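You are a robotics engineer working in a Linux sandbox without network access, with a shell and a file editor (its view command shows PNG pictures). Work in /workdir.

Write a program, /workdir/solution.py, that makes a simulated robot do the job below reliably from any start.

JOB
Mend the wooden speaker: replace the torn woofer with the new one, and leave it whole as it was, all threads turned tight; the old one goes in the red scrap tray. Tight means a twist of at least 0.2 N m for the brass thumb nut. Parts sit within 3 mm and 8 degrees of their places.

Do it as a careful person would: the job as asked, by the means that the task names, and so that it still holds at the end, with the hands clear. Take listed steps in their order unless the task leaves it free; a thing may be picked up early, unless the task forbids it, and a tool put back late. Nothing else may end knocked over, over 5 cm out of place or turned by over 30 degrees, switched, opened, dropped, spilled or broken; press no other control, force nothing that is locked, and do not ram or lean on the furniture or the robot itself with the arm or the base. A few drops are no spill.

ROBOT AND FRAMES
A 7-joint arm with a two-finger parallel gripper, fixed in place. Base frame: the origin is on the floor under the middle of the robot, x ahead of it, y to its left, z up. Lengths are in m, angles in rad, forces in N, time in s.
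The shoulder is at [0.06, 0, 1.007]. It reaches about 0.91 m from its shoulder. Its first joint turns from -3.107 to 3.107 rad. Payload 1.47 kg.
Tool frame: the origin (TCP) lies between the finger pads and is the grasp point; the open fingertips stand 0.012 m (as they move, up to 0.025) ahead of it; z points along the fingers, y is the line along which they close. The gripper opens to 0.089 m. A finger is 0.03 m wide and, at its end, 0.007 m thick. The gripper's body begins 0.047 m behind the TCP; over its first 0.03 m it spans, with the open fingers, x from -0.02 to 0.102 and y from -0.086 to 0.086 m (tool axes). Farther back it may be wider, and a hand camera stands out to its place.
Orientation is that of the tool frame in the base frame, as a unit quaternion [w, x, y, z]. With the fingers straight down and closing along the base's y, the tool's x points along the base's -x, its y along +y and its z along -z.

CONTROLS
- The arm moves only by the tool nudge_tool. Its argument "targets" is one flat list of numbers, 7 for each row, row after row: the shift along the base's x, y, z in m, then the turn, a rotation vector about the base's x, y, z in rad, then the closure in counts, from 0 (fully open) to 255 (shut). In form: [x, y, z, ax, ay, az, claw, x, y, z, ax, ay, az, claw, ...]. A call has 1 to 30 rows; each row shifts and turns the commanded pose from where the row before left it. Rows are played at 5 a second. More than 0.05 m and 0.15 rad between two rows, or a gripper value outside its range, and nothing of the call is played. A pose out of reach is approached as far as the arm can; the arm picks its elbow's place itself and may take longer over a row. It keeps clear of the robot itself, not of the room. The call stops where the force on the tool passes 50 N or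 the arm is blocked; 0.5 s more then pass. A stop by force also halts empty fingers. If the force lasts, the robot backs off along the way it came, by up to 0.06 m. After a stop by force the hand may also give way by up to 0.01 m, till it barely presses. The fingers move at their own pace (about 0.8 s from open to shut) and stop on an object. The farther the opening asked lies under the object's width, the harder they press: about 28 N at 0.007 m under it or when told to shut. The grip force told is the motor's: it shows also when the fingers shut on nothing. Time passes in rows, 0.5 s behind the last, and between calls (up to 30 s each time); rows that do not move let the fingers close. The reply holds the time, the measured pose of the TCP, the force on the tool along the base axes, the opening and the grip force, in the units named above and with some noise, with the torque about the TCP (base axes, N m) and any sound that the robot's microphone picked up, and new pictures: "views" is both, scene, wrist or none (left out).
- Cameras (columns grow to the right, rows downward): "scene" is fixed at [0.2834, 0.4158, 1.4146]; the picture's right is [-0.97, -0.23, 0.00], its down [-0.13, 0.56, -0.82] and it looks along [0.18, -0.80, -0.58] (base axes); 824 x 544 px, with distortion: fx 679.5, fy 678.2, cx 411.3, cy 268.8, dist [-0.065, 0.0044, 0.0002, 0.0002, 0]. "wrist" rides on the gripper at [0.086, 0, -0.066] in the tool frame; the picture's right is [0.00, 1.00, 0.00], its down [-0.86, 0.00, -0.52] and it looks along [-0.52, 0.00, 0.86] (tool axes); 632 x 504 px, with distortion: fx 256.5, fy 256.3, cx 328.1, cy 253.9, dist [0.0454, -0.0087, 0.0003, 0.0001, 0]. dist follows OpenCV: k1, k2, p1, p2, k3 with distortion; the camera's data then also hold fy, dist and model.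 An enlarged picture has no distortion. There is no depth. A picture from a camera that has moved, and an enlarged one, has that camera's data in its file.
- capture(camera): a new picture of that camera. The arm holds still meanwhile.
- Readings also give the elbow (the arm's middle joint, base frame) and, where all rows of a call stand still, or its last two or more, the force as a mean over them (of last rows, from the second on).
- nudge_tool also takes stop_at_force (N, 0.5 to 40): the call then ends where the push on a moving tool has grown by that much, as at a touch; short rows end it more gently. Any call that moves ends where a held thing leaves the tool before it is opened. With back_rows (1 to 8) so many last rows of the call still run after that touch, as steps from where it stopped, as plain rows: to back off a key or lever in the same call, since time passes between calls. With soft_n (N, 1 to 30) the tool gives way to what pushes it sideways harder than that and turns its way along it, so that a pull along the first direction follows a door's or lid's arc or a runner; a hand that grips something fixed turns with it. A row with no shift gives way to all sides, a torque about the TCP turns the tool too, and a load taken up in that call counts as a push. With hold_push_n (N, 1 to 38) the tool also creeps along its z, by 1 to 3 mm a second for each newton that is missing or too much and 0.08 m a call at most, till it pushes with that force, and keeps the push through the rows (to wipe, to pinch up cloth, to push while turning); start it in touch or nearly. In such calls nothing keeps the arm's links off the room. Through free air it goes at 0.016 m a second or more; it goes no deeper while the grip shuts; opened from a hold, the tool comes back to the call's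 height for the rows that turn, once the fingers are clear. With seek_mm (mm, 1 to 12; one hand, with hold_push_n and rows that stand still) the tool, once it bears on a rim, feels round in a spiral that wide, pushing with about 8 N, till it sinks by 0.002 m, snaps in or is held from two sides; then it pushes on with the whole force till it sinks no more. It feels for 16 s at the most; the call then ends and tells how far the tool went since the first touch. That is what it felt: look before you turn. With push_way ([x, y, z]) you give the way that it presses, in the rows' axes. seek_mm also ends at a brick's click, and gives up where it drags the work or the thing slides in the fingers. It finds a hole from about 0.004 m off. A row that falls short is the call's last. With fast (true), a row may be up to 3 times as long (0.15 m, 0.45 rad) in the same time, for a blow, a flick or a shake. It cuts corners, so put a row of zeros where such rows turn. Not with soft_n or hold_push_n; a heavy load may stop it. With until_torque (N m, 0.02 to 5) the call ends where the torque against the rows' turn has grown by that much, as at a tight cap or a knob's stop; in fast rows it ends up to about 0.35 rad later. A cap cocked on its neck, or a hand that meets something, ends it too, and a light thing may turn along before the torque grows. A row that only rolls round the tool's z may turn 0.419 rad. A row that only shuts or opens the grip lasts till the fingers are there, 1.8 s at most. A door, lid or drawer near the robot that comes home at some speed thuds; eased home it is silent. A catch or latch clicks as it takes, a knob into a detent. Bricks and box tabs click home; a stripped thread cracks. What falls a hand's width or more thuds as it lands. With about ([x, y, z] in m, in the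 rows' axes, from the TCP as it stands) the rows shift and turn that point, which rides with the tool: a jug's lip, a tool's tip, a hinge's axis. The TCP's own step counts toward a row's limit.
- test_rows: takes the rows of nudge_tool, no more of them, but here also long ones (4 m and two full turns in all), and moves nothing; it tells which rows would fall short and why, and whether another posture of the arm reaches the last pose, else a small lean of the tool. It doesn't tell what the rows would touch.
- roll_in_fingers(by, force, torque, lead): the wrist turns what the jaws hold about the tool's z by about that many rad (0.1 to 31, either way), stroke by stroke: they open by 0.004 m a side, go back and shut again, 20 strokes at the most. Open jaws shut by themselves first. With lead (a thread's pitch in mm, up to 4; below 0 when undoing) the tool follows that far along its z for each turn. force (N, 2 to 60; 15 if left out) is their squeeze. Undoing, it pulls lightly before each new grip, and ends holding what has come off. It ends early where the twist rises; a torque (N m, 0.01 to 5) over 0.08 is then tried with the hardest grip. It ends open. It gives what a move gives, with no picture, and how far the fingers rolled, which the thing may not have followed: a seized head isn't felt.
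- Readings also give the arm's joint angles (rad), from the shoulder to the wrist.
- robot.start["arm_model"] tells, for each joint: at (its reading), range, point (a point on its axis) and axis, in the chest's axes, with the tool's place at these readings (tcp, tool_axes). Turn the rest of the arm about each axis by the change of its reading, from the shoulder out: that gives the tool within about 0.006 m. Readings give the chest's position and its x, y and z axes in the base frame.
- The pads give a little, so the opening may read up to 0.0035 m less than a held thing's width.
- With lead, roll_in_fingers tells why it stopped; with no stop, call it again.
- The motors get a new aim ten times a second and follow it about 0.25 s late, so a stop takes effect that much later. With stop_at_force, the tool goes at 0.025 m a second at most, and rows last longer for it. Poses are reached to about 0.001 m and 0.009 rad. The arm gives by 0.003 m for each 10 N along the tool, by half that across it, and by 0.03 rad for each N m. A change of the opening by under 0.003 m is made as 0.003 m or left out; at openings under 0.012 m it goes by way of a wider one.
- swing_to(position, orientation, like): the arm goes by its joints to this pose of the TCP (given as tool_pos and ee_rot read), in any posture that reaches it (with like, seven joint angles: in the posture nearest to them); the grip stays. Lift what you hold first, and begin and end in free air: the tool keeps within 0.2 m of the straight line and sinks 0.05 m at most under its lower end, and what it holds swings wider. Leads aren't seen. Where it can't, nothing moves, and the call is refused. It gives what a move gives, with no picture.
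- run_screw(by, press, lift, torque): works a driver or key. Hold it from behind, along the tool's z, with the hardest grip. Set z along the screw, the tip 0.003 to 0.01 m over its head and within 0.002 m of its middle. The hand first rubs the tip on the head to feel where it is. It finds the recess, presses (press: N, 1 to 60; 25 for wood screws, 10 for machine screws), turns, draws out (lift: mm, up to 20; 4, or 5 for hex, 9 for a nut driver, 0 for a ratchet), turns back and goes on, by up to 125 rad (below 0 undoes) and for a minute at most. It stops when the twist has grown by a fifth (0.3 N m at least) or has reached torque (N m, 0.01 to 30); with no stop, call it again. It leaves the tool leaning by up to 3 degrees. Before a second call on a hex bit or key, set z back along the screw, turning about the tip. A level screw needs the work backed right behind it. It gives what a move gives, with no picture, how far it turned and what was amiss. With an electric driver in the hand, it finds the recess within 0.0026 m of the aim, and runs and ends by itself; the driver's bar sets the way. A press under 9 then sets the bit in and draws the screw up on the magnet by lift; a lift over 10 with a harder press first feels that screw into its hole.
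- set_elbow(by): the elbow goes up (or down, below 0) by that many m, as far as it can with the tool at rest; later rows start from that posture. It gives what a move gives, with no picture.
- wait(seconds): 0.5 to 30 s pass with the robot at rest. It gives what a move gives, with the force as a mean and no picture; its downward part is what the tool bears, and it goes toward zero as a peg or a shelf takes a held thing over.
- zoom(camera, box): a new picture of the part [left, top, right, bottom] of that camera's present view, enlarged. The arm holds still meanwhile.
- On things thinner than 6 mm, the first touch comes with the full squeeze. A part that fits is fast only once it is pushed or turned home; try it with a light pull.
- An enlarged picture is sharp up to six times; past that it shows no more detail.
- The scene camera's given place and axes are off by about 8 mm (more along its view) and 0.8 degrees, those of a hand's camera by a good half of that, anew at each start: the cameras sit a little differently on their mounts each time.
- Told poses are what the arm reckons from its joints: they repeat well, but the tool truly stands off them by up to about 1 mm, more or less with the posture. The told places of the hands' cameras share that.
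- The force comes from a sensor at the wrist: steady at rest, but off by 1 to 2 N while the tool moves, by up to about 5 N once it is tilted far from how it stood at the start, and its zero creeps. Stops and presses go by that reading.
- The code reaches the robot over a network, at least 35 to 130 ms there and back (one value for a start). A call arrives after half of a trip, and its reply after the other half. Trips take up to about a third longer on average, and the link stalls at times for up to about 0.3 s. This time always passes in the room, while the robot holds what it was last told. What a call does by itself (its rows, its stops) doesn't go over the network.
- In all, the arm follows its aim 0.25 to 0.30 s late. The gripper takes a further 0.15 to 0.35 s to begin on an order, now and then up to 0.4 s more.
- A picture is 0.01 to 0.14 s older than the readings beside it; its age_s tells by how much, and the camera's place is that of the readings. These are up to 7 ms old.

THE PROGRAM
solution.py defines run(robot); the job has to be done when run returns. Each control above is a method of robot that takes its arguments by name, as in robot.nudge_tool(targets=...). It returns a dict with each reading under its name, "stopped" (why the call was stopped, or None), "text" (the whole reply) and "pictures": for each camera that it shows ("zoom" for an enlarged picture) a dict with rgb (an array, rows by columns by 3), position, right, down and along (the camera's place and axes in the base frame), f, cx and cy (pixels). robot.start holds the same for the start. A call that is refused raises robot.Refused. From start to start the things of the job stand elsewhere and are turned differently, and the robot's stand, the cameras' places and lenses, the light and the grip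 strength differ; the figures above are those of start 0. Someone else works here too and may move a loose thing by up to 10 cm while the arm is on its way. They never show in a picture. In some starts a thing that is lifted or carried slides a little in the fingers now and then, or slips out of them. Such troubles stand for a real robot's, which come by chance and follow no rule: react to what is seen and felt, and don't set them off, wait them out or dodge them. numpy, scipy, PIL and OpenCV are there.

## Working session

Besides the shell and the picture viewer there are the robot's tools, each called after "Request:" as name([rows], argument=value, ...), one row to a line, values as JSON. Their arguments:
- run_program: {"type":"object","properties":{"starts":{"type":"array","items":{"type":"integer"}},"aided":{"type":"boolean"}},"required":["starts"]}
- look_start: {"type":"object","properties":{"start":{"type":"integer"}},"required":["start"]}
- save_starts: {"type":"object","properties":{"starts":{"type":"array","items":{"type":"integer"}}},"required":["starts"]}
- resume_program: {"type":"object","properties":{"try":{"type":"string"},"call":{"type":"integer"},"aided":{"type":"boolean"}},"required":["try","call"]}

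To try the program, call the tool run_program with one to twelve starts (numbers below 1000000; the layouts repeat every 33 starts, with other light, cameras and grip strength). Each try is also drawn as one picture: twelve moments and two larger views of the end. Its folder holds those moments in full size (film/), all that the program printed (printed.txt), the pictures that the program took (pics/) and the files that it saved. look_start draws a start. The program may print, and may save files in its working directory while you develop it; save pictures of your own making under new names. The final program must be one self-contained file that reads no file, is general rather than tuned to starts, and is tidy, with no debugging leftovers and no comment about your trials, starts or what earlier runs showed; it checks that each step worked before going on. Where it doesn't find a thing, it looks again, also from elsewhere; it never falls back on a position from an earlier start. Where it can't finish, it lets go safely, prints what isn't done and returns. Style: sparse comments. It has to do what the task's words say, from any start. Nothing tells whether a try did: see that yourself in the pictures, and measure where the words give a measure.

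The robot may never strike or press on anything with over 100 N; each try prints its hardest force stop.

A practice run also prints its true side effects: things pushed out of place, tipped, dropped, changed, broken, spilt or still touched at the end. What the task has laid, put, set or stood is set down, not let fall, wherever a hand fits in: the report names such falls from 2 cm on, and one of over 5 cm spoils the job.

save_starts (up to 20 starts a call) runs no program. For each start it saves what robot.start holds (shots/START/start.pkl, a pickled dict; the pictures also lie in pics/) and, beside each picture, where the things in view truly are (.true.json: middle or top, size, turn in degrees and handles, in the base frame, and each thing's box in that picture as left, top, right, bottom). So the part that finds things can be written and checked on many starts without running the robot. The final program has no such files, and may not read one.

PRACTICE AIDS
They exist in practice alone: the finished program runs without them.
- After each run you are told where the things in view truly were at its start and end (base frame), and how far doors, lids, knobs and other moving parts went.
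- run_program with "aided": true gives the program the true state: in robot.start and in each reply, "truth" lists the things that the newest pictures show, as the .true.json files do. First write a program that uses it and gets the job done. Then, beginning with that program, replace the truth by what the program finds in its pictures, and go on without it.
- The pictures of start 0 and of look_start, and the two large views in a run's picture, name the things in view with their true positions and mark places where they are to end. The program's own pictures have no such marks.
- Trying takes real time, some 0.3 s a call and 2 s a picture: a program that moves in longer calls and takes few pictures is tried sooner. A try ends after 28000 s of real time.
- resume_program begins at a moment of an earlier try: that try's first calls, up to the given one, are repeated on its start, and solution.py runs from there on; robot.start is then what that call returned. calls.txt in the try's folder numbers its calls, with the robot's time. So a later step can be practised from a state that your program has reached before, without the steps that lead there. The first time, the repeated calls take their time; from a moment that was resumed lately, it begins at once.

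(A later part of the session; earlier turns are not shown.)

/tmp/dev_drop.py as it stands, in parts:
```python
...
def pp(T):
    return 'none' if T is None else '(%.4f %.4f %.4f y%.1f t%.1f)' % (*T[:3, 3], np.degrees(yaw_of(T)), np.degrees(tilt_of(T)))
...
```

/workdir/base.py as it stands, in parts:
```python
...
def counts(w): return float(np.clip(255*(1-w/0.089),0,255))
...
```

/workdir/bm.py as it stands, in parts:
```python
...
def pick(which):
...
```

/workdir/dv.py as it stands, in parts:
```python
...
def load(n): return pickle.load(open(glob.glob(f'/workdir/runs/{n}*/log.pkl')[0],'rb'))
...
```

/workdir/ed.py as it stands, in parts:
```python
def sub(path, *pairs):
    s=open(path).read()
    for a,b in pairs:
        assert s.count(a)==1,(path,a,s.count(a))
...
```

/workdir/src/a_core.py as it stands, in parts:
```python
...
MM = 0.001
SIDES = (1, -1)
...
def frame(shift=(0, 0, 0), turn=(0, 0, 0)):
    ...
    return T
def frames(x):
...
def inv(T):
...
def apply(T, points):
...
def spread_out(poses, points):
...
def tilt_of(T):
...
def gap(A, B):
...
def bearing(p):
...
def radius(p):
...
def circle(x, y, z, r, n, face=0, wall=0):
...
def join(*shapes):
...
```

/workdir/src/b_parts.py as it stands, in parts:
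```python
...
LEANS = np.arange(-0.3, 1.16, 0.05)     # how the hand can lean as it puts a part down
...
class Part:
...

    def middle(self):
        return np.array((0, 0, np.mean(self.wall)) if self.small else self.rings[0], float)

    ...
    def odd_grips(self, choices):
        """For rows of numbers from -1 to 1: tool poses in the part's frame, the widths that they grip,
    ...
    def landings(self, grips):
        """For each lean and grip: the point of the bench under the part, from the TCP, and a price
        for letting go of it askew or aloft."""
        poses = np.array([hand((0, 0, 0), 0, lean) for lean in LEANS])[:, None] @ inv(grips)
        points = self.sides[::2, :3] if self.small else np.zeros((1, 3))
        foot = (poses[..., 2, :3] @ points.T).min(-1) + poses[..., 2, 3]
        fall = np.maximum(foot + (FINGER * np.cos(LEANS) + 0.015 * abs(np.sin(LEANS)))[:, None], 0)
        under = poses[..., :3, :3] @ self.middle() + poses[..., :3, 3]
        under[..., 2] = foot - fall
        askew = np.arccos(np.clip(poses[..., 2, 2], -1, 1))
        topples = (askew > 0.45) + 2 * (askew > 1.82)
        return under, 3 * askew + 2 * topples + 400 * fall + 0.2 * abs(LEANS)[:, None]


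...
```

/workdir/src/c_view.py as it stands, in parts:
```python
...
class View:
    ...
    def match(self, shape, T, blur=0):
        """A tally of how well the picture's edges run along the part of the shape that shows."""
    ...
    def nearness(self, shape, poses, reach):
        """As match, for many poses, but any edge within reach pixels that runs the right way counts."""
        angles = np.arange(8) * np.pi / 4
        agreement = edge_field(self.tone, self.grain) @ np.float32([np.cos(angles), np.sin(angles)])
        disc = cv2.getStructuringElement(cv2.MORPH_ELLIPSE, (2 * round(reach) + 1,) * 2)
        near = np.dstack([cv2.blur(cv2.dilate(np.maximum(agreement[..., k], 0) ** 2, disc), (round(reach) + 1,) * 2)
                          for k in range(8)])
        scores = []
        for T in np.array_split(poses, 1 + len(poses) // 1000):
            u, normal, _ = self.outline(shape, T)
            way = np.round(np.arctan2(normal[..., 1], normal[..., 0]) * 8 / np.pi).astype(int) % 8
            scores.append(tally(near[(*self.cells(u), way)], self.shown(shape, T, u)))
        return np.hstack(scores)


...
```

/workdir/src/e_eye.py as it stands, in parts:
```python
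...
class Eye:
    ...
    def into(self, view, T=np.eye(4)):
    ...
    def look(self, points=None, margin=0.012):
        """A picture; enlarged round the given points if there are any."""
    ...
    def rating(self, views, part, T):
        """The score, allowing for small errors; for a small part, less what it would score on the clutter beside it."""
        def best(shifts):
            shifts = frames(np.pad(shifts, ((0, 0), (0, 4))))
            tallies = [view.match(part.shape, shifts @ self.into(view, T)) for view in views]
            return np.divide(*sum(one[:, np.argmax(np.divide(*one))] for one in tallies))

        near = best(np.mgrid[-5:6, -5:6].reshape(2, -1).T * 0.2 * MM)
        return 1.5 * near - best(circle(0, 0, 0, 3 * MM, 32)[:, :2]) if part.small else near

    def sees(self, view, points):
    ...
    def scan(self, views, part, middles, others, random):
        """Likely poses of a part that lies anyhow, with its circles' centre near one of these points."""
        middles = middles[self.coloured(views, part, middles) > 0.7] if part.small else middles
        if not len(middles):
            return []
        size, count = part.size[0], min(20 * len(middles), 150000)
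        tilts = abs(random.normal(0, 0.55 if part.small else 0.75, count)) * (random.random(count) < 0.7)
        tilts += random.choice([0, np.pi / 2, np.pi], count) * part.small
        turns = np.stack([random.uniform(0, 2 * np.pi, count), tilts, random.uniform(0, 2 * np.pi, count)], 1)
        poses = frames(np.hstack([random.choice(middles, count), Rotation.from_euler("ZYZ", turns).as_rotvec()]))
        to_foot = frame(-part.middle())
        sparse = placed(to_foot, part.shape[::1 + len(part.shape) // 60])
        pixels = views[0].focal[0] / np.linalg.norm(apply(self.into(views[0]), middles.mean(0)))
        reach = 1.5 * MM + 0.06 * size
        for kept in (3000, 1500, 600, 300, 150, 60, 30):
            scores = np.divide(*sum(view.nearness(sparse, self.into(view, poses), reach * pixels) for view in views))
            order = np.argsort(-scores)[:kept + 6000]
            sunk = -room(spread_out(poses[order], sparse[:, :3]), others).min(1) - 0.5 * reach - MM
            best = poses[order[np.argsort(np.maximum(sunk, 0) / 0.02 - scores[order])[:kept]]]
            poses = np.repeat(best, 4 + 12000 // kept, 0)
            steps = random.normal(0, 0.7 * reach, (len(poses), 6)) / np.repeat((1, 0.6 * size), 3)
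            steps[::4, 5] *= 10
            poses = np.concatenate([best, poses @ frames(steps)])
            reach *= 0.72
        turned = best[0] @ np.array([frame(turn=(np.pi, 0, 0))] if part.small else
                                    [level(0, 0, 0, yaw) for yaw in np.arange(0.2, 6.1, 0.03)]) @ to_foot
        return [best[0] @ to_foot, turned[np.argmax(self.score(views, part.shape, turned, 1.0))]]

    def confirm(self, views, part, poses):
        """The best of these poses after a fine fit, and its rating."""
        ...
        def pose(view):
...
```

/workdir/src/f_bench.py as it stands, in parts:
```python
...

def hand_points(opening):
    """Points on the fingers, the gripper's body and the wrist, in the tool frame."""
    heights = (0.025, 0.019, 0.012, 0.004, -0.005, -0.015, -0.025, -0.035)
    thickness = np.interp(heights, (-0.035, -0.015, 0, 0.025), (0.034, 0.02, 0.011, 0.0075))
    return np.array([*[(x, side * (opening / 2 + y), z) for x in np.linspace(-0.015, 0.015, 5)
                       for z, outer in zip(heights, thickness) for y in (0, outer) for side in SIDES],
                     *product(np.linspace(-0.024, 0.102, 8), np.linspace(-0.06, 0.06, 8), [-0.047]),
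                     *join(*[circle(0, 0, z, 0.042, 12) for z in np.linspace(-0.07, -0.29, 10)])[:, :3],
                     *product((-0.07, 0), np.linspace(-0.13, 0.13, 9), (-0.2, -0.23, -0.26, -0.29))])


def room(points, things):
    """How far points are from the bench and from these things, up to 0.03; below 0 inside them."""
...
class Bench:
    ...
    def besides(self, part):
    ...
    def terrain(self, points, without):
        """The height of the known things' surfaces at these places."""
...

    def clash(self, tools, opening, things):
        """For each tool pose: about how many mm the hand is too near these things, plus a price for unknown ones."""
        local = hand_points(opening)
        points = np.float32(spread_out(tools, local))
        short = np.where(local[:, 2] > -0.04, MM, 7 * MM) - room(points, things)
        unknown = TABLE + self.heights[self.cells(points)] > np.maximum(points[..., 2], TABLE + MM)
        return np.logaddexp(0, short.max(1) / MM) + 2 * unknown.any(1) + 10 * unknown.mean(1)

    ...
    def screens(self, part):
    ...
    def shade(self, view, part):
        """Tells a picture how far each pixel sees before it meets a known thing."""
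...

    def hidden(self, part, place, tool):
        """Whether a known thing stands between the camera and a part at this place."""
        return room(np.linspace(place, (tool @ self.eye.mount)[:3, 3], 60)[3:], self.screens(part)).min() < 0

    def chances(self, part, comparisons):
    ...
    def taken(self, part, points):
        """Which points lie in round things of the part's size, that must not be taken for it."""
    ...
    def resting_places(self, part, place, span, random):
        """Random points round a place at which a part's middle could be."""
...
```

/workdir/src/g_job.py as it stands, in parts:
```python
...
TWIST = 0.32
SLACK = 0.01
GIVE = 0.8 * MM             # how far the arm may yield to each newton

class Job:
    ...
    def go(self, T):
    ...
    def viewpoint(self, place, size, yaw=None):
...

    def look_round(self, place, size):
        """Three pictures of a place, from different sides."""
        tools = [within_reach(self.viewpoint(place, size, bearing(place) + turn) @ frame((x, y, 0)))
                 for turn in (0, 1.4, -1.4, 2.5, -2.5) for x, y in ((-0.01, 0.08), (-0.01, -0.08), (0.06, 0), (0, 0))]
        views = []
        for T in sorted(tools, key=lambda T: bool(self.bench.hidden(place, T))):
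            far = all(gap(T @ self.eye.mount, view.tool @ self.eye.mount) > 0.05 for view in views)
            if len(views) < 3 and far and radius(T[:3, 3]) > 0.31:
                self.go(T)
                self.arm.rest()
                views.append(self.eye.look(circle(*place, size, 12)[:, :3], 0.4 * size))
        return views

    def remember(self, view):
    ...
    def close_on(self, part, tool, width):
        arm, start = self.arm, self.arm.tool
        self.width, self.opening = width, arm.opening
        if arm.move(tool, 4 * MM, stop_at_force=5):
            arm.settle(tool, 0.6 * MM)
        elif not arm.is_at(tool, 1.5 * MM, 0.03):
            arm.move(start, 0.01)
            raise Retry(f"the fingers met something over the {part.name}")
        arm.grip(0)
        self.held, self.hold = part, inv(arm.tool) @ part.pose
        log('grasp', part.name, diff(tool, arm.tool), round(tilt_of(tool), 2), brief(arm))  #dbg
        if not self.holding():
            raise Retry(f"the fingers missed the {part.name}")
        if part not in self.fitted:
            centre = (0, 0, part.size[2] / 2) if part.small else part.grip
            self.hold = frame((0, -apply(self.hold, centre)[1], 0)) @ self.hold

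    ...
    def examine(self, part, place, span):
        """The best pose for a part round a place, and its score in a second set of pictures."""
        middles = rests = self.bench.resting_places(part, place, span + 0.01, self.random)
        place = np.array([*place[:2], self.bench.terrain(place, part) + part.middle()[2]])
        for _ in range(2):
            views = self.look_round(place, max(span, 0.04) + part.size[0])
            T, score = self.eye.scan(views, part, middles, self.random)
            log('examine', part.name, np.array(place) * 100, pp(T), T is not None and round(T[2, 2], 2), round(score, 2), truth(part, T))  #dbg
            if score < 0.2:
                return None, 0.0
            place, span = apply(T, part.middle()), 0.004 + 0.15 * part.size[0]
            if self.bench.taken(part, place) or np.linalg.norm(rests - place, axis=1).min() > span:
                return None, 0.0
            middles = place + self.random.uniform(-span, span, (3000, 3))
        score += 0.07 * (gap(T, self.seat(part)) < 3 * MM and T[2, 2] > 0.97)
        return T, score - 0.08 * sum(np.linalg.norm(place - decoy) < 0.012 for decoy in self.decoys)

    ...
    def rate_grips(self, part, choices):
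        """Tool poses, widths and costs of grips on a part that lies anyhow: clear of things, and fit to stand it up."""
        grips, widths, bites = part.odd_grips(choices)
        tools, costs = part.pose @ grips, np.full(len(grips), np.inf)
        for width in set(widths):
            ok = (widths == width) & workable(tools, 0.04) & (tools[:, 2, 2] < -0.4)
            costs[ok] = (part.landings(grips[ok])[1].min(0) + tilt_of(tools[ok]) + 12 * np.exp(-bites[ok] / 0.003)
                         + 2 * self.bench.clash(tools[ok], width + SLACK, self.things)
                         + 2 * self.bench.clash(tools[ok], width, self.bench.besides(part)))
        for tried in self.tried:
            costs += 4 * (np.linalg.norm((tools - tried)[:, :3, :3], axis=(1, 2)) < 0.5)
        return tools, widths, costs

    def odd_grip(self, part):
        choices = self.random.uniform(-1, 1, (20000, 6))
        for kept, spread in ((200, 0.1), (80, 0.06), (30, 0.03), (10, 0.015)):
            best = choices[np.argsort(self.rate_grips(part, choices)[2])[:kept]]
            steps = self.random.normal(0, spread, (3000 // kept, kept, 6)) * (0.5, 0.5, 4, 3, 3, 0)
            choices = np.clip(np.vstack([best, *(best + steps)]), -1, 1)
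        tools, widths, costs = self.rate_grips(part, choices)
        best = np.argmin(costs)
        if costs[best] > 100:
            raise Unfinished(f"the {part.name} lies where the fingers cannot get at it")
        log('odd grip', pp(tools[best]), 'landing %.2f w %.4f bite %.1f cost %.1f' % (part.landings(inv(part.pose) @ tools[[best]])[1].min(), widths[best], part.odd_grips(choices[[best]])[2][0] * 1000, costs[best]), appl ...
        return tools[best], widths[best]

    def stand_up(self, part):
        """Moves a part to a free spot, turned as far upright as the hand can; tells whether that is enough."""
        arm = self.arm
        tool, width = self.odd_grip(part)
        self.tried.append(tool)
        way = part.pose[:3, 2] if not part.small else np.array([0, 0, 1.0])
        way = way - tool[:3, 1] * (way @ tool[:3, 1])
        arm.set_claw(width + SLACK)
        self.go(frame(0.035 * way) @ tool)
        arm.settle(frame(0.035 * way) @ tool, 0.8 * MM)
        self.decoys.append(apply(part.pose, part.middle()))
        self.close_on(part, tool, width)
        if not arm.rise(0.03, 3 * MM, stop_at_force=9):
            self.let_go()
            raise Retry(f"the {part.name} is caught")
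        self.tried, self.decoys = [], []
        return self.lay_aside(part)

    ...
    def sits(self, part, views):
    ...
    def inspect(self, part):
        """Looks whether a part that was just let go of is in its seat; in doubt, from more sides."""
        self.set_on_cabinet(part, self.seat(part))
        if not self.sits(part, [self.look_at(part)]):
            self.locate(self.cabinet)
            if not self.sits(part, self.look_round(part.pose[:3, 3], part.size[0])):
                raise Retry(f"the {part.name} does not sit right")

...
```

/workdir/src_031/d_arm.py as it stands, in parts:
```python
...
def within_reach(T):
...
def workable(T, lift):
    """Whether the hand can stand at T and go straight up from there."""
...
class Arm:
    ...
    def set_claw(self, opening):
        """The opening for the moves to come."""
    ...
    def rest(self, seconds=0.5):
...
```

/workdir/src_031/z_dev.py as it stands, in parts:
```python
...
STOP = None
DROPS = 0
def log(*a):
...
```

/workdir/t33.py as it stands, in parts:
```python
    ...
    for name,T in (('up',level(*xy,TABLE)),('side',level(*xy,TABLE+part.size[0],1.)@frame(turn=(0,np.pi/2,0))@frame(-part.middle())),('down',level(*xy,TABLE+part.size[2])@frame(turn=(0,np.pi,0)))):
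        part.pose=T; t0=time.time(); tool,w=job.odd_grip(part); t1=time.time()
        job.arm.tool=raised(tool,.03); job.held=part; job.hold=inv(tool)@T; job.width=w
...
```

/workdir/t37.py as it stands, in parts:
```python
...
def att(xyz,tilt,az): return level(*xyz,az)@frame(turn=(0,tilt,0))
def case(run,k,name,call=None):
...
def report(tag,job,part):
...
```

```bash
cd /workdir && cat > p1.py <<'EOF'
from ed import sub
sub('src/e_eye.py',
('''        def best(shifts):
            shifts = frames(np.pad(shifts, ((0, 0), (0, 4))))
            tallies = [view.match(part.shape, shifts @ self.into(view, T)) for view in views]
            return np.divide(*sum(one[:, np.argmax(np.divide(*one))] for one in tallies))

        near = best(np.mgrid[-5:6, -5:6].reshape(2, -1).T * 0.2 * MM)
        return 1.5 * near - best(circle(0, 0, 0, 3 * MM, 32)[:, :2]) if part.small else near
''','''        def best(shape, shifts):
            shifts = frames(np.pad(shifts, ((0, 0), (0, 4))))
            tallies = [view.match(shape, shifts @ self.into(view, T)) for view in views]
            return np.divide(*sum(one[:, np.argmax(np.divide(*one))] for one in tallies))

        near, beside = np.mgrid[-5:6, -5:6].reshape(2, -1).T * 0.2 * MM, circle(0, 0, 0, 3 * MM, 32)[:, :2]
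        if not part.small:
            return best(part.shape, near)
        knurled = part.shape[:, 5] * part.shape[:, 8] > 0
        edges, ridges = part.shape[~knurled], part.shape[knurled]
        return 1.5 * best(edges, near) - best(edges, beside) + (0.4 * best(ridges, near) if len(ridges) else 0)
'''),
('''        pixels = views[0].focal[0] / np.linalg.norm(apply(self.into(views[0]), middles.mean(0)))
        reach = 1.5 * MM + 0.06 * size
        for kept in (3000, 1500, 600, 300, 150, 60, 30):
            scores = np.divide(*sum(view.nearness(sparse, self.into(view, poses), reach * pixels) for view in views))
''','''        reach = 1.5 * MM + 0.06 * size
        for kept in (3000, 1500, 600, 300, 150, 60, 30):
            scores = np.divide(*sum(view.nearness(sparse, self.into(view, poses), reach) for view in views))
'''))
sub('src/c_view.py',
('''        """As match, for many poses, but any edge within reach pixels that runs the right way counts."""
        angles = np.arange(8) * np.pi / 4
''','''        """As match, for many poses, but any edge within reach that runs the right way counts."""
        pixels = round(reach * self.focal[0] / max(np.linalg.norm(poses[:, :3, 3].mean(0)), 0.1))
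        angles = np.arange(8) * np.pi / 4
'''),
('''(2 * round(reach) + 1,) * 2)''','''(2 * pixels + 1,) * 2)'''),
('''disc), (round(reach) + 1,) * 2)''','''disc), (pixels + 1,) * 2)'''))
sub('src/f_bench.py',
('''    def hidden(self, part, place, tool):
        """Whether a known thing stands between the camera and a part at this place."""
        return room(np.linspace(place, (tool @ self.eye.mount)[:3, 3], 60)[3:], self.screens(part)).min() < 0
''','''    def in_sight(self, part, points, camera):
        """At which of these points no known thing would hide a part from the camera."""
        return room(np.linspace(points, camera, 60)[3:], self.screens(part)).min(0) > 0
'''),
('''    def clash(self, tools, opening, things):
        """For each tool pose: about how many mm the hand is too near these things, plus a price for unknown ones."""
        local = hand_points(opening)
        points = np.float32(spread_out(tools, local))
        short = np.where(local[:, 2] > -0.04, MM, 7 * MM) - room(points, things)
''','''    def clash(self, tools, openings, things):
        """For each tool pose: about how many mm the hand is too near these things, plus a price for unknown ones."""
        local = hand_points(openings)
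        points = np.float32(spread_out(tools, local))
        short = np.where(local[..., 2] > -0.04, MM, 7 * MM) - room(points, things)
'''),
('''def hand_points(opening):
    """Points on the fingers, the gripper's body and the wrist, in the tool frame."""
    heights = (0.025, 0.019, 0.012, 0.004, -0.005, -0.015, -0.025, -0.035)
    thickness = np.interp(heights, (-0.035, -0.015, 0, 0.025), (0.034, 0.02, 0.011, 0.0075))
    return np.array([*[(x, side * (opening / 2 + y), z) for x in np.linspace(-0.015, 0.015, 5)
                       for z, outer in zip(heights, thickness) for y in (0, outer) for side in SIDES],
                     *product(np.linspace(-0.024, 0.102, 8), np.linspace(-0.06, 0.06, 8), [-0.047]),
                     *join(*[circle(0, 0, z, 0.042, 12) for z in np.linspace(-0.07, -0.29, 10)])[:, :3],
                     *product((-0.07, 0), np.linspace(-0.13, 0.13, 9), (-0.2, -0.23, -0.26, -0.29))])
''','''def hand_points(openings):
    """Points on the fingers, the gripper's body and the wrist, in the tool frame, for one opening or many."""
    heights = (0.025, 0.019, 0.012, 0.004, -0.005, -0.015, -0.025, -0.035)
    thickness = np.interp(heights, (-0.035, -0.015, 0, 0.025), (0.034, 0.02, 0.011, 0.0075))
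    finger = np.array([(x, y, z) for x in np.linspace(-0.015, 0.015, 5)
                       for z, outer in zip(heights, thickness) for y in (0, outer)])
    points = np.array([*finger, *finger * (1, -1, 1),
                       *product(np.linspace(-0.024, 0.102, 8), np.linspace(-0.06, 0.06, 8), [-0.047]),
                       *join(*[circle(0, 0, z, 0.042, 12) for z in np.linspace(-0.07, -0.29, 10)])[:, :3],
                       *product((-0.07, 0), np.linspace(-0.13, 0.13, 9), (-0.2, -0.23, -0.26, -0.29))])
    outward = np.repeat((0.5, -0.5, 0), (len(finger), len(finger), len(points) - 2 * len(finger)))
    return points + np.multiply.outer(openings, np.outer(outward, (0, 1, 0)))
'''))
sub('src/b_parts.py',
('''    def middle(self):''','''    def from_any_side(self):
        return self if self.sides is None else replace(self, shape=self.sides)

    def middle(self):'''),
('''400 * fall + 0.2 * abs(LEANS)[:, None]''','''400 * fall + 0.7 * LEANS[:, None] ** 2'''))
sub('src/g_job.py',
('''SLACK = 0.01
''','''SLACK = (0.0035, 0.012)     # by how much the fingers open wider than a part that lies astray
'''),
('''    def look_round(self, place, size):
        """Three pictures of a place, from different sides."""
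        tools = [within_reach(self.viewpoint(place, size, bearing(place) + turn) @ frame((x, y, 0)))
                 for turn in (0, 1.4, -1.4, 2.5, -2.5) for x, y in ((-0.01, 0.08), (-0.01, -0.08), (0.06, 0), (0, 0))]
        views = []
        for T in sorted(tools, key=lambda T: bool(self.bench.hidden(place, T))):
            far = all(gap(T @ self.eye.mount, view.tool @ self.eye.mount) > 0.05 for view in views)
            if len(views) < 3 and far and radius(T[:3, 3]) > 0.31:
                self.go(T)
                self.arm.rest()
                views.append(self.eye.look(circle(*place, size, 12)[:, :3], 0.4 * size))
        return views
''','''    def look_round(self, part, place, size, points):
        """Three pictures of a place, from different sides that show as many of these points as can be."""
        tools = [within_reach(self.viewpoint(place, size, bearing(place) + turn) @ frame((x, y, 0)))
                 for turn, x, y in self.random.uniform((-2.4, -0.04, -0.07), (2.4, 0.045, 0.07), (80, 3))]
        tools = [T for T in tools if radius(T[:3, 3]) > 0.31]
        cameras = (np.array(tools) @ self.eye.mount)[:, :3, 3]
        sight = np.array([self.bench.in_sight(part, points[:60], camera) for camera in cameras])
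        wanted, away, views = np.ones(sight.shape[1]), 0.16, []
        for _ in range(3):
            best = np.argmax((sight @ wanted + 0.05 * wanted.sum()) * away)
            wanted[sight[best]] *= 0.5
            away = np.minimum(away, np.linalg.norm(cameras - cameras[best], axis=1))
            self.go(tools[best])
            self.arm.rest()
            views.append(self.bench.shade(self.eye.look(circle(*place, size, 12)[:, :3], 0.4 * size), part))
        return views
'''),
('''        """The best pose for a part round a place, and its score in a second set of pictures."""
        middles = rests = self.bench.resting_places(part, place, span + 0.01, self.random)
        place = np.array([*place[:2], self.bench.terrain(place, part) + part.middle()[2]])
        for _ in range(2):
            views = self.look_round(place, max(span, 0.04) + part.size[0])
            T, score = self.eye.scan(views, part, middles, self.random)
''','''        """The best pose for a part round a place, and its rating after a second set of pictures."""
        bench, whole, views, poses = self.bench, part.from_any_side(), [], []
        middles = rests = bench.resting_places(part, place, span + 0.01, self.random)
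        place = np.array([*place[:2], bench.terrain(place, part) + part.middle()[2]])
        for _ in range(2):
            views = self.look_round(part, place, max(span, 0.04) + part.size[0], middles) + views
            poses += self.eye.scan(views, whole, middles, bench.besides(part), self.random)
            T, score = self.eye.confirm(views, whole, poses)
'''),
('''            if self.bench.taken(part, place) or np.linalg.norm(rests - place, axis=1).min() > span:
                return None, 0.0
            middles = place + self.random.uniform(-span, span, (3000, 3))
''','''            if bench.taken(part, place) or np.linalg.norm(rests - place, axis=1).min() > span:
                return None, 0.0
            middles, poses = place + self.random.uniform(-span, span, (3000, 3)), [T]
'''),
('''            if not self.sits(part, self.look_round(part.pose[:3, 3], part.size[0])):''',
 '''            views = self.look_round(part, part.pose[:3, 3], part.size[0], apply(part.pose, part.shape[::9, :3]))
            if not self.sits(part, views):'''),
('''            centre = (0, 0, part.size[2] / 2) if part.small else part.grip
''','''            centre = (0, 0, part.size[2] / 2) if part.small else apply(inv(part.pose) @ tool, (0, 0, 0.018))
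'''),
('''        """Tool poses, widths and costs of grips on a part that lies anyhow: clear of things, and fit to stand it up."""
        grips, widths, bites = part.odd_grips(choices)
        tools, costs = part.pose @ grips, np.full(len(grips), np.inf)
        for width in set(widths):
            ok = (widths == width) & workable(tools, 0.04) & (tools[:, 2, 2] < -0.4)
            costs[ok] = (part.landings(grips[ok])[1].min(0) + tilt_of(tools[ok]) + 12 * np.exp(-bites[ok] / 0.003)
                         + 2 * self.bench.clash(tools[ok], width + SLACK, self.things)
                         + 2 * self.bench.clash(tools[ok], width, self.bench.besides(part)))
        for tried in self.tried:
            costs += 4 * (np.linalg.norm((tools - tried)[:, :3, :3], axis=(1, 2)) < 0.5)
        return tools, widths, costs
''','''        """Grips on a part that lies anyhow; those cost least that are clear of things and fit to stand it up."""
        grips, widths, bites = part.odd_grips(choices[:, :6])
        tools, costs = part.pose @ grips, np.full(len(grips), np.inf)
        openings = widths + np.interp(choices[:, 6], (-1, 1), SLACK)
        ok = workable(tools, 0.04) & (tools[:, 2, 2] < -0.4)
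        costs[ok] = (part.landings(grips[ok])[1].min(0) + tilt_of(tools[ok]) ** 2 + 12 * np.exp(-bites[ok] / 0.003)
                     + 2 * self.bench.clash(tools[ok], openings[ok], self.things)
                     + 2 * self.bench.clash(tools[ok], widths[ok], self.bench.besides(part)))
        for tried in self.tried:
            costs += 4 * (np.linalg.norm((tools - tried)[:, :3, :3], axis=(1, 2)) < 0.5)
        return costs, tools, widths, openings
'''),
('''(20000, 6))''','''(20000, 7))'''),
('''self.rate_grips(part, choices)[2])[:kept]]''','''self.rate_grips(part, choices)[0])[:kept]]'''),
('''(3000 // kept, kept, 6)) * (0.5, 0.5, 4, 3, 3, 0)''','''(3000 // kept, kept, 7)) * (0.5, 0.5, 4, 3, 3, 0, 4)'''),
('''        tools, widths, costs = self.rate_grips(part, choices)''','''        costs, tools, widths, openings = self.rate_grips(part, choices)'''),
('''part.odd_grips(choices[[best]])[2][0] * 1000, costs[best]), ''','''part.odd_grips(choices[[best], :6])[2][0] * 1000, costs[best]), 'slack %.1f' % ((openings - widths)[best] * 1000), '''),
('''self.bench.clash(tools[[best]], widths[best] + SLACK, self.things)''','''self.bench.clash(tools[[best]], openings[best], self.things)'''),
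('''        return tools[best], widths[best]
''','''        return tools[best], widths[best], openings[best]
'''),
('''        tool, width = self.odd_grip(part)''','''        tool, width, opening = self.odd_grip(part)'''),
('''        arm.set_claw(width + SLACK)''','''        arm.set_claw(opening)'''))
sub('t37.py',("tool,w=job.odd_grip(part)","tool,w,o=job.odd_grip(part)"),("w+SLACK","o"),("'mid',","'slack %.1f'%((o-w)*1000),'mid',"))
sub('t33.py',("tool,w=job","tool,w,o=job"))
EOF
python p1.py && ./build.sh dev && python t37.py; grep -n "DROP\|odd grip\|examine\|RETRY" runs/031_start48/log.txt | tail -12 | cut -c1-230
```

```text
2041 solution.py
55 cone up out tilt 0.55 roll -1.91 w 0.016 land 0.5 slack 3.7 mid [-11.2  -0.   23.2] clash 0.4 0.3 11.1s
55 cone up in tilt 0.28 roll 1.24 w 0.016 land 0.0 slack 9.1 mid [ 9.9  0.  27.7] clash 0.1 0.8 11.4s
59 cone lying tilt 0.39 roll 2.69 w 0.016 land 6.7 slack 5.1 mid [ 6.9 -0.  23.9] clash 1.1 0.9 11.8s
60 nut on edge tilt 0.12 roll 1.94 w 0.025 land 1.4 slack 3.5 mid [-13.5  -0.   20.9] clash 0.4 0.5 12.3s
48 nut by wall down tilt 0.21 roll -0.91 w 0.025 land 8.3 slack 9.8 mid [-11.5   0.   26.6] clash 1.1 1.1 11.7s
48 nut by wall up tilt 0.14 roll -0.75 w 0.025 land 0.0 slack 6.9 mid [-9.2 -0.  23.3] clash 0.2 0.2 11.6s
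116 far cap tilt 0.23 roll -1.29 w 0.016 land 5.9 slack 8.1 mid [-13.3   0.   22.1] clash 0.8 0.4 5.4s
62 ring tilt 0.53 roll -0.44 w 0.016 land 0.3 slack 11.9 mid [-6.5 55.5 16.4] clash 0.0 0.0 6.9s
62 woofer tilt 0.31 roll -1.42 w 0.022 land 0.0 slack 6.9 mid [-4.3 -0.  18.2] clash 0.1 0.0 13.0s
60 guard tilt 0.38 roll 0.23 w 0.030 land 0.0 slack 8.5 mid [-3.9  0.  13.8] clash 0.2 0.0 24.1s
open black capup tilt 0.00 roll -2.06 w 0.016 land 0.0 slack 11.9 mid [-1.3  0.  21.5] clash 0.2 0.2 5.7s
open black capside tilt 0.11 roll -0.23 w 0.016 land 1.9 slack 4.3 mid [-9.2  0.  21.8] clash 0.4 0.4 5.5s
open black capdown tilt 0.35 roll 0.06 w 0.016 land 7.9 slack 10.9 mid [-8.  -0.  25.9] clash 0.1 0.1 5.9s
open thumb nutup tilt 0.00 roll -1.48 w 0.025 land 0.0 slack 8.6 mid [-3.1  0.  20.8] clash 0.2 0.2 5.5s
open thumb nutside tilt 0.05 roll -0.23 w 0.025 land 2.0 slack 5.3 mid [-7.9  0.  17.1] clash 0.3 0.3 4.9s
open thumb nutdown tilt 0.17 roll 0.09 w 0.025 land 8.4 slack 8.2 mid [-4.  -0.  24.8] clash 0.8 0.8 5.4s
262: 998  1964 examine black cap [ 79.5 -13.5  74.9] (0.7740 -0.0986 0.7757 y54.5 t87.8) 0.04 0.08 true-est [-108.18  302.43  -24.13] yaw -4.5 tilt 90
264:1007  1984 examine black cap [ 75.5 -16.5  74.9] (0.7378 -0.1187 0.7449 y-176.4 t63.8) -0.44 0.2 true-est [-86.86 334.24  11.49] yaw -133.6 tilt 90
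266:1016  2003 examine black cap [64.5 -1.  81.4] (0.5990 -0.0212 0.8379 y-141.9 t47.5) 0.67 0.18 true-est [ 64.68 235.88 -92.62] yaw -168.1 tilt 90
268:1025  2024 examine black cap [75.5  1.5 74.9] (0.7739 -0.0030 0.7431 y-9.9 t74.5) -0.27 0.2 true-est [-121.83  205.42   11.57] yaw 59.9 tilt 90
270:1034  2046 examine black cap [75.5 -8.5 82.9] (0.6996 -0.0270 0.8312 y-14.7 t49.8) -0.65 0.21 true-est [-47.43 241.84 -72.79] yaw 64.7 tilt 90
271:1043  2065 examine black cap [70.48 -3.14 82.54] (0.6984 -0.0271 0.8285 y-32.5 t67.4) -0.38 0.2 true-est [-47.73 242.73 -72.68] yaw 82.5 tilt 90
273:1052  2080 examine black cap [72.   4.5 74.9] (0.7661 0.0034 0.7432 y-72.3 t70.3) -0.34 0.18 true-est [-113.88  199.25   12.19] yaw 122.3 tilt 90
275:1061  2099 examine black cap [78.5 -5.  82.9] (0.7214 -0.0761 0.8328 y-139.4 t55.5) -0.57 0.18 true-est [-71.58 285.25 -75.18] yaw -170.6 tilt 90
277:1070  2117 examine black cap [65.   3.  82.9] (0.6818 0.0569 0.8247 y75.9 t64.3) -0.43 0.23 true-est [-30.89 158.56 -68.36] yaw -25.9 tilt 90
278:1079  2134 examine black cap [68.82  5.2  82.08] (0.6954 0.0529 0.8166 y139.4 t65.2) 0.42 0.22 true-est [-31.71 164.17 -68.82] yaw -89.4 tilt 90
280:1088  2150 examine black cap [79.  -1.  74.9] (0.7871 -0.0313 0.8111 y-158.7 t3.0) 1.0 0.32 true-est [-129.51  240.98  -69.04] yaw -151.3 tilt 90
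282:1097  2169 examine black cap [ 73.  -12.   82.9] (0.7169 -0.1480 0.7507 y-123.0 t69.7) -0.35 0.18 true-est [-66.15 363.98   4.82] yaw 173.0 tilt 90
```

```bash
cd /workdir && grep -n "DROP\|odd grip\|RETRY\|sought\|== step\|Unfinished" runs/031_start48/log.txt | tail -12 | cut -c1-250; grep -n "examine" runs/031_start48/log.txt | sed -n 1,12p | cut -c1-200; python - <<'EOF'
import pickle
E=pickle.load(open('/workdir/ds/index.pkl','rb'))
for e in E:
    if e['run']=='031_start48' and e['pos']: print(e['run'],e['call'],e['k'],e['name'],e['true'])
EOF
```

```text
126: 382   718 sought 0.38
127: 382   718 odd grip (0.6652 0.2052 0.7699 y-39.3 t7.2) landing 0.99 w 0.0160 bite 8.2 cost 11.3 [-9.64 -0.   17.86] [2.64] [2.04]
129: 386   743 RETRY the fingers met something over the black cap w0.0255 F[-0.2 -0.2  0.2] T[ 0.02 -0.02  0.01] j7 1.02 
179: 623  1210 sought 0.33
180: 623  1210 odd grip (0.6692 0.2003 0.7692 y-37.6 t27.7) landing 0.26 w 0.0160 bite 7.9 cost 13.8 [-5.77 -0.   21.81] [2.88] [3.21]
182: 628  1234 RETRY the fingers met something over the black cap w0.0260 F[ 0.  -0.5 -0.3] T[ 0.08  0.04 -0.01] j7 0.82 
233: 878  1716 sought 0.34
234: 878  1716 odd grip (0.6982 -0.0268 0.8513 y-38.0 t30.0) landing 6.34 w 0.0160 bite 5.1 cost 14.9 [-5.02  0.   26.36] [1.46] [1.49]
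236: 883  1744 RETRY the fingers met something over the black cap w0.0255 F[ 0.3 -0.3  0. ] T[0.05 0.07 0.02] j7 0.78 
283:1097  2169 sought 0.27
298:    raise Unfinished(f"the {part.name} was not found")
299:<run_path>.Unfinished: the black cap was not found
63:  99   178 examine black cap [64.69 23.47 75.4 ] (0.6489 0.2166 0.7542 y92.2 t77.4) -0.22 0.27 true-est [ 0.22  0.31 -0.03] yaw -43.2 tilt 90
64: 108   195 examine black cap [65.51 21.04 75.22] (0.6629 0.2035 0.7517 y-126.7 t87.5) -0.04 0.38 true-est [0.78 0.09 0.78] yaw 175.7 tilt 90
78: 149   269 examine black cap [65.6  20.93 75.4 ] (0.6487 0.2173 0.7538 y56.5 t77.4) -0.22 0.26 true-est [ 1.51 -0.3   0.35] yaw -7.5 tilt 90
79: 158   286 examine black cap [65.48 21.1  75.19] none False 0.0 
88: 184   331 examine black cap [65.5 21.  75.4] (0.6495 0.2153 0.7508 y54.1 t81.6) 0.15 0.37 true-est [-0.23  0.82 -0.26] yaw -5.1 tilt 90
89: 193   348 examine black cap [65.65 20.98 75.21] (0.6494 0.2151 0.7506 y55.7 t80.2) 0.17 0.35 true-est [-0.2   1.02 -0.33] yaw -6.7 tilt 90
91: 202   364 examine black cap [70.  -3.  84.9] (0.6759 0.0050 0.8312 y41.8 t54.6) -0.58 0.16 true-est [-26.99 203.88 -73.4 ] yaw 7.2 tilt 90
93: 211   382 examine black cap [84.  -6.  74.9] (0.7889 -0.0461 0.7628 y-131.8 t86.8) -0.06 0.21 true-est [-139.8   262.26  -10.29] yaw -179.2 tilt 90
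94: 220   399 examine black cap [79.6  -5.16 76.23] (0.7989 -0.0466 0.7595 y57.0 t83.9) 0.11 0.23 true-est [-149.77  262.75   -8.57] yaw -8.0 tilt 90
96: 229   416 examine black cap [80.5 -8.5 74.9] (0.7990 -0.0362 0.7668 y51.6 t89.9) 0.0 0.24 true-est [-149.88  252.36  -14.84] yaw -2.6 tilt 90
97: 238   433 examine black cap [80.61 -4.17 76.68] (0.7993 -0.0439 0.7691 y13.3 t84.1) 0.1 0.23 true-est [-150.14  260.03  -18.15] yaw 35.7 tilt 90
99: 247   449 examine black cap [87.   0.5 74.9] (0.8090 -0.0444 0.7465 y105.0 t89.8) -0.0 0.15 true-est [-161.6   251.73    5.52] yaw -56.0 tilt 90
031_start48 99 3 black cap (array([0.656, 0.21 , 0.752]), 90)
031_start48 108 3 black cap (array([0.656, 0.21 , 0.752]), 90)
031_start48 149 3 black cap (array([0.657, 0.21 , 0.752]), 90)
031_start48 158 3 black cap (array([0.657, 0.21 , 0.752]), 90)
031_start48 184 3 black cap (array([0.657, 0.21 , 0.752]), 90)
031_start48 193 3 black cap (array([0.657, 0.21 , 0.752]), 90)
031_start48 274 3 black cap (array([0.657, 0.21 , 0.752]), 90)
031_start48 398 3 black cap (array([0.657, 0.21 , 0.752]), 90)
031_start48 407 3 black cap (array([0.657, 0.21 , 0.752]), 90)
031_start48 434 3 black cap (array([0.657, 0.21 , 0.752]), 90)
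031_start48 497 3 black cap (array([0.657, 0.21 , 0.752]), 90)
031_start48 640 3 black cap (array([0.658, 0.21 , 0.752]), 90)
031_start48 649 3 black cap (array([0.658, 0.21 , 0.752]), 90)
031_start48 675 3 black cap (array([0.658, 0.21 , 0.752]), 90)
031_start48 684 3 black cap (array([0.658, 0.21 , 0.752]), 90)
031_start48 759 3 black cap (array([0.658, 0.21 , 0.752]), 90)
031_start48 969 3 black cap (array([0.658, 0.21 , 0.752]), 90)
031_start48 978 3 black cap (array([0.658, 0.21 , 0.752]), 90)
```

```bash
cd /workdir && timeout 560 python bm.py hard | cut -c1-130 | awk '{print}' | grep -i "nut\|new --" | head -60
```

```text
028_start41  458 clamp ring  pos1 old --  0.24 | new --  0.16 err 110.0 tilt 14/90 z 0.804  1+15s
028_start41  469 clamp ring  pos1 old --  0.24 | new --  0.15 err 101.1 tilt 11/90 z 0.804  1+16s
028_start41  500 clamp ring  pos1 old --  0.27 | new --  0.18 err 109.2 tilt 20/90 z 0.804  1+15s
028_start41  511 clamp ring  pos1 old --  0.23 | new --  0.15 err 102.3 tilt 12/90 z 0.804  1+16s
028_start46  141 thumb nut   pos1 old --  0.19 | new ok  0.42 err 0.6 tilt 2/0 z 0.851  1+17s
028_start48  920 thumb nut   pos1 old ok  0.41 | new ok  0.42 err 0.7 tilt 2/0 z 0.747  0+10s
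028_start48  929 thumb nut   pos1 old ok  0.40 | new ok  0.40 err 0.7 tilt 1/0 z 0.747  0+9s
030_start53  235 thumb nut   pos1 old --  0.14 | new --  0.31 err 4.0 tilt 4/0 z 0.851  1+19s
030_start53  372 thumb nut   pos1 old --  0.16 | new ok  0.50 err 0.8 tilt 1/0 z 0.747  1+18s
030_start60  450 thumb nut   pos1 old ok  0.14 | new ok  0.43 err 0.6 tilt 80/81 z 0.822  1+19s
030_start60  481 thumb nut   pos1 old ok  0.11 | new ok  0.42 err 0.5 tilt 81/81 z 0.822  1+19s
030_start60  490 thumb nut   pos1 old ok  0.17 | new ok  0.50 err 0.3 tilt 81/81 z 0.822  1+18s
030_start60  499 thumb nut   pos1 old ok  0.36 | new ok  0.52 err 0.5 tilt 82/81 z 0.822  1+18s
030_start61  603 thumb nut   pos1 old ok  0.37 | new ok  0.59 err 0.9 tilt 91/90 z 0.753  0+8s
031_start53  150 thumb nut   pos1 old --  0.14 | new ok  0.32 err 1.6 tilt 4/0 z 0.851  1+18s
031_start53  464 clamp ring  pos1 old --  0.24 | new --  0.17 err 110.0 tilt 7/61 z 0.798  1+16s
031_start53  473 clamp ring  pos1 old --  0.26 | new --  0.17 err 102.7 tilt 7/61 z 0.798  1+17s
031_start53  500 clamp ring  pos1 old --  0.21 | new --  0.16 err 106.9 tilt 10/61 z 0.798  1+16s
031_start53  509 clamp ring  pos1 old --  0.21 | new --  0.17 err 104.0 tilt 10/61 z 0.798  1+17s
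031_start59  393 thumb nut   pos1 old --  0.14 | new ok  0.52 err 1.0 tilt 80/80 z 0.822  1+18s
031_start59  421 thumb nut   pos1 old ok  0.30 | new ok  0.49 err 0.9 tilt 81/80 z 0.822  1+17s
031_start59  430 thumb nut   pos1 old ok  0.09 | new ok  0.42 err 1.1 tilt 81/80 z 0.822  1+17s
031_start59  486 thumb nut   pos1 old --  0.18 | new ok  0.38 err 0.7 tilt 80/80 z 0.822  1+17s
031_start60  450 thumb nut   pos1 old --  0.16 | new ok  0.49 err 0.4 tilt 89/90 z 0.822  1+18s
031_start60  479 thumb nut   pos1 old ok  0.36 | new ok  0.55 err 0.5 tilt 90/90 z 0.822  1+17s
031_start60  488 thumb nut   pos1 old ok  0.38 | new ok  0.54 err 0.3 tilt 91/90 z 0.822  1+18s
031_start63  193 thumb nut   pos1 old ok  0.38 | new ok  0.51 err 0.4 tilt 128/128 z 0.828  1+18s
031_start63  202 thumb nut   pos1 old ok  0.30 | new ok  0.45 err 0.5 tilt 130/128 z 0.828  1+18s
031_start66  214 thumb nut   pos1 old --  0.16 | new ok  0.52 err 1.0 tilt 146/144 z 0.822  1+17s
031_start66  241 thumb nut   pos1 old ok  0.41 | new ok  0.54 err 0.5 tilt 145/144 z 0.822  1+18s
031_start66  250 thumb nut   pos1 old ok  0.38 | new ok  0.50 err 1.1 tilt 142/144 z 0.822  1+18s
031_start66  282 thumb nut   pos1 old --  0.17 | new ok  0.58 err 1.5 tilt 89/90 z 0.753  0+8s
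031_start67  196 thumb nut   pos1 old --  0.14 | new ok  0.44 err 0.7 tilt 91/90 z 0.822  1+17s
031_start67  235 thumb nut   pos1 old --  0.25 | new ok  0.47 err 0.5 tilt 90/90 z 0.822  1+17s
031_start67  253 thumb nut   pos1 old --  0.18 | new ok  0.36 err 0.6 tilt 93/90 z 0.822  1+17s
031_start67  271 thumb nut   pos1 old --  0.16 | new ok  0.31 err 0.4 tilt 87/90 z 0.822  1+17s
```

```bash
cd /workdir && cat > t40.py <<'EOF'
from t37 import *
job,p=case('031_start48',3,'black')
print(pp(job.tray.pose), apply(inv(job.tray.pose),(.657,.21,.752)))
a=np.arctan2(.2035-.21,.6629-.657)
for xyz,az in (((.6629,.2035,.752),a+np.pi),((.6494,.2151,.752),a)):
    p.pose=att(xyz,np.pi/2,az); report('48 tray',job,p)
EOF
python t40.py; timeout 450 python bm.py neg | cut -c1-110 | sort -k11,11 -r | awk '{print $1,$2,$3,$4,$12,$13,$16,$17}' | sort -k5,5 -r | head -14
```

```text
None [-0.0721  0.0435  0.012 ]
48 tray tilt 0.03 roll -1.95 w 0.016 land 2.2 slack 3.5 mid [-14.1   0.   19.5] clash 0.4 0.3 3.3s
48 tray tilt 0.13 roll 1.16 w 0.016 land 2.2 slack 3.5 mid [-8.4  0.  19.2] clash 1.6 1.2 3.4s
031_start59 75 red cap 0.70 err 175/174 z
030_start59 340 red cap 0.70 err 130/129 z
031_start59 181 black cap 0.67 err 90/90 z
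030_start59 76 red cap 0.66 err 130/129 z
028_start48 1070 thumb nut 0.66 err 1/0 z
028_start45 528 red cap 0.65 err 1/0 z
031_start53 1332 clamp ring 0.63 err 61/61 z
031_start62 451 clamp ring 0.62 err 6/6 z
031_start116 622 black cap 0.60 err 90/90 z
028_start45 519 red cap 0.60 err 1/0 z
030_start116 1218 black cap 0.59 err 90/90 z
028_start41 198 thumb nut 0.58 err 41/40 z
027_start77 440 thumb nut 0.58 err 1/0 z
030_start55 76 red cap 0.57 err 17/16 z
```

```bash
cd /workdir && python - <<'EOF'
from bm import *
L=[]
for e in pick('neg'):
    T,s,err=pickle.load(open(f"ds/fit_{e['run']}_{e['call']}.pkl",'rb'))
    if err>6: L.append((round(s,2),e['run'],e['call'],e['name'],round(err),pp(T)))
print(len(L))
for l in sorted(L)[::-1][:14]: print(*l)
EOF
sed -i 's/^DROPS = 0/DROPS = 3/' solution.py; grep -n "^DROPS" solution.py
```

```text
28
0.51 025_start89 1142 black cap 187 None
0.49 025_start89 1175 black cap 187 None
0.31 030_start58 681 black cap 150 None
0.29 030_start58 672 black cap 109 None
0.25 031_start64 446 thumb nut 8 None
0.24 031_start53 1296 clamp ring 216 None
0.24 030_start61 574 thumb nut 273 None
0.23 028_start41 521 clamp ring 231 None
0.22 030_start61 128 black cap 114 None
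0.22 030_start60 634 thumb nut 85 None
0.22 030_start43 198 thumb nut 170 None
0.22 028_start41 627 clamp ring 220 None
0.2 028_start52 420 thumb nut 118 None
0.19 030_start55 404 red cap 44 None
1946:DROPS = 3
```

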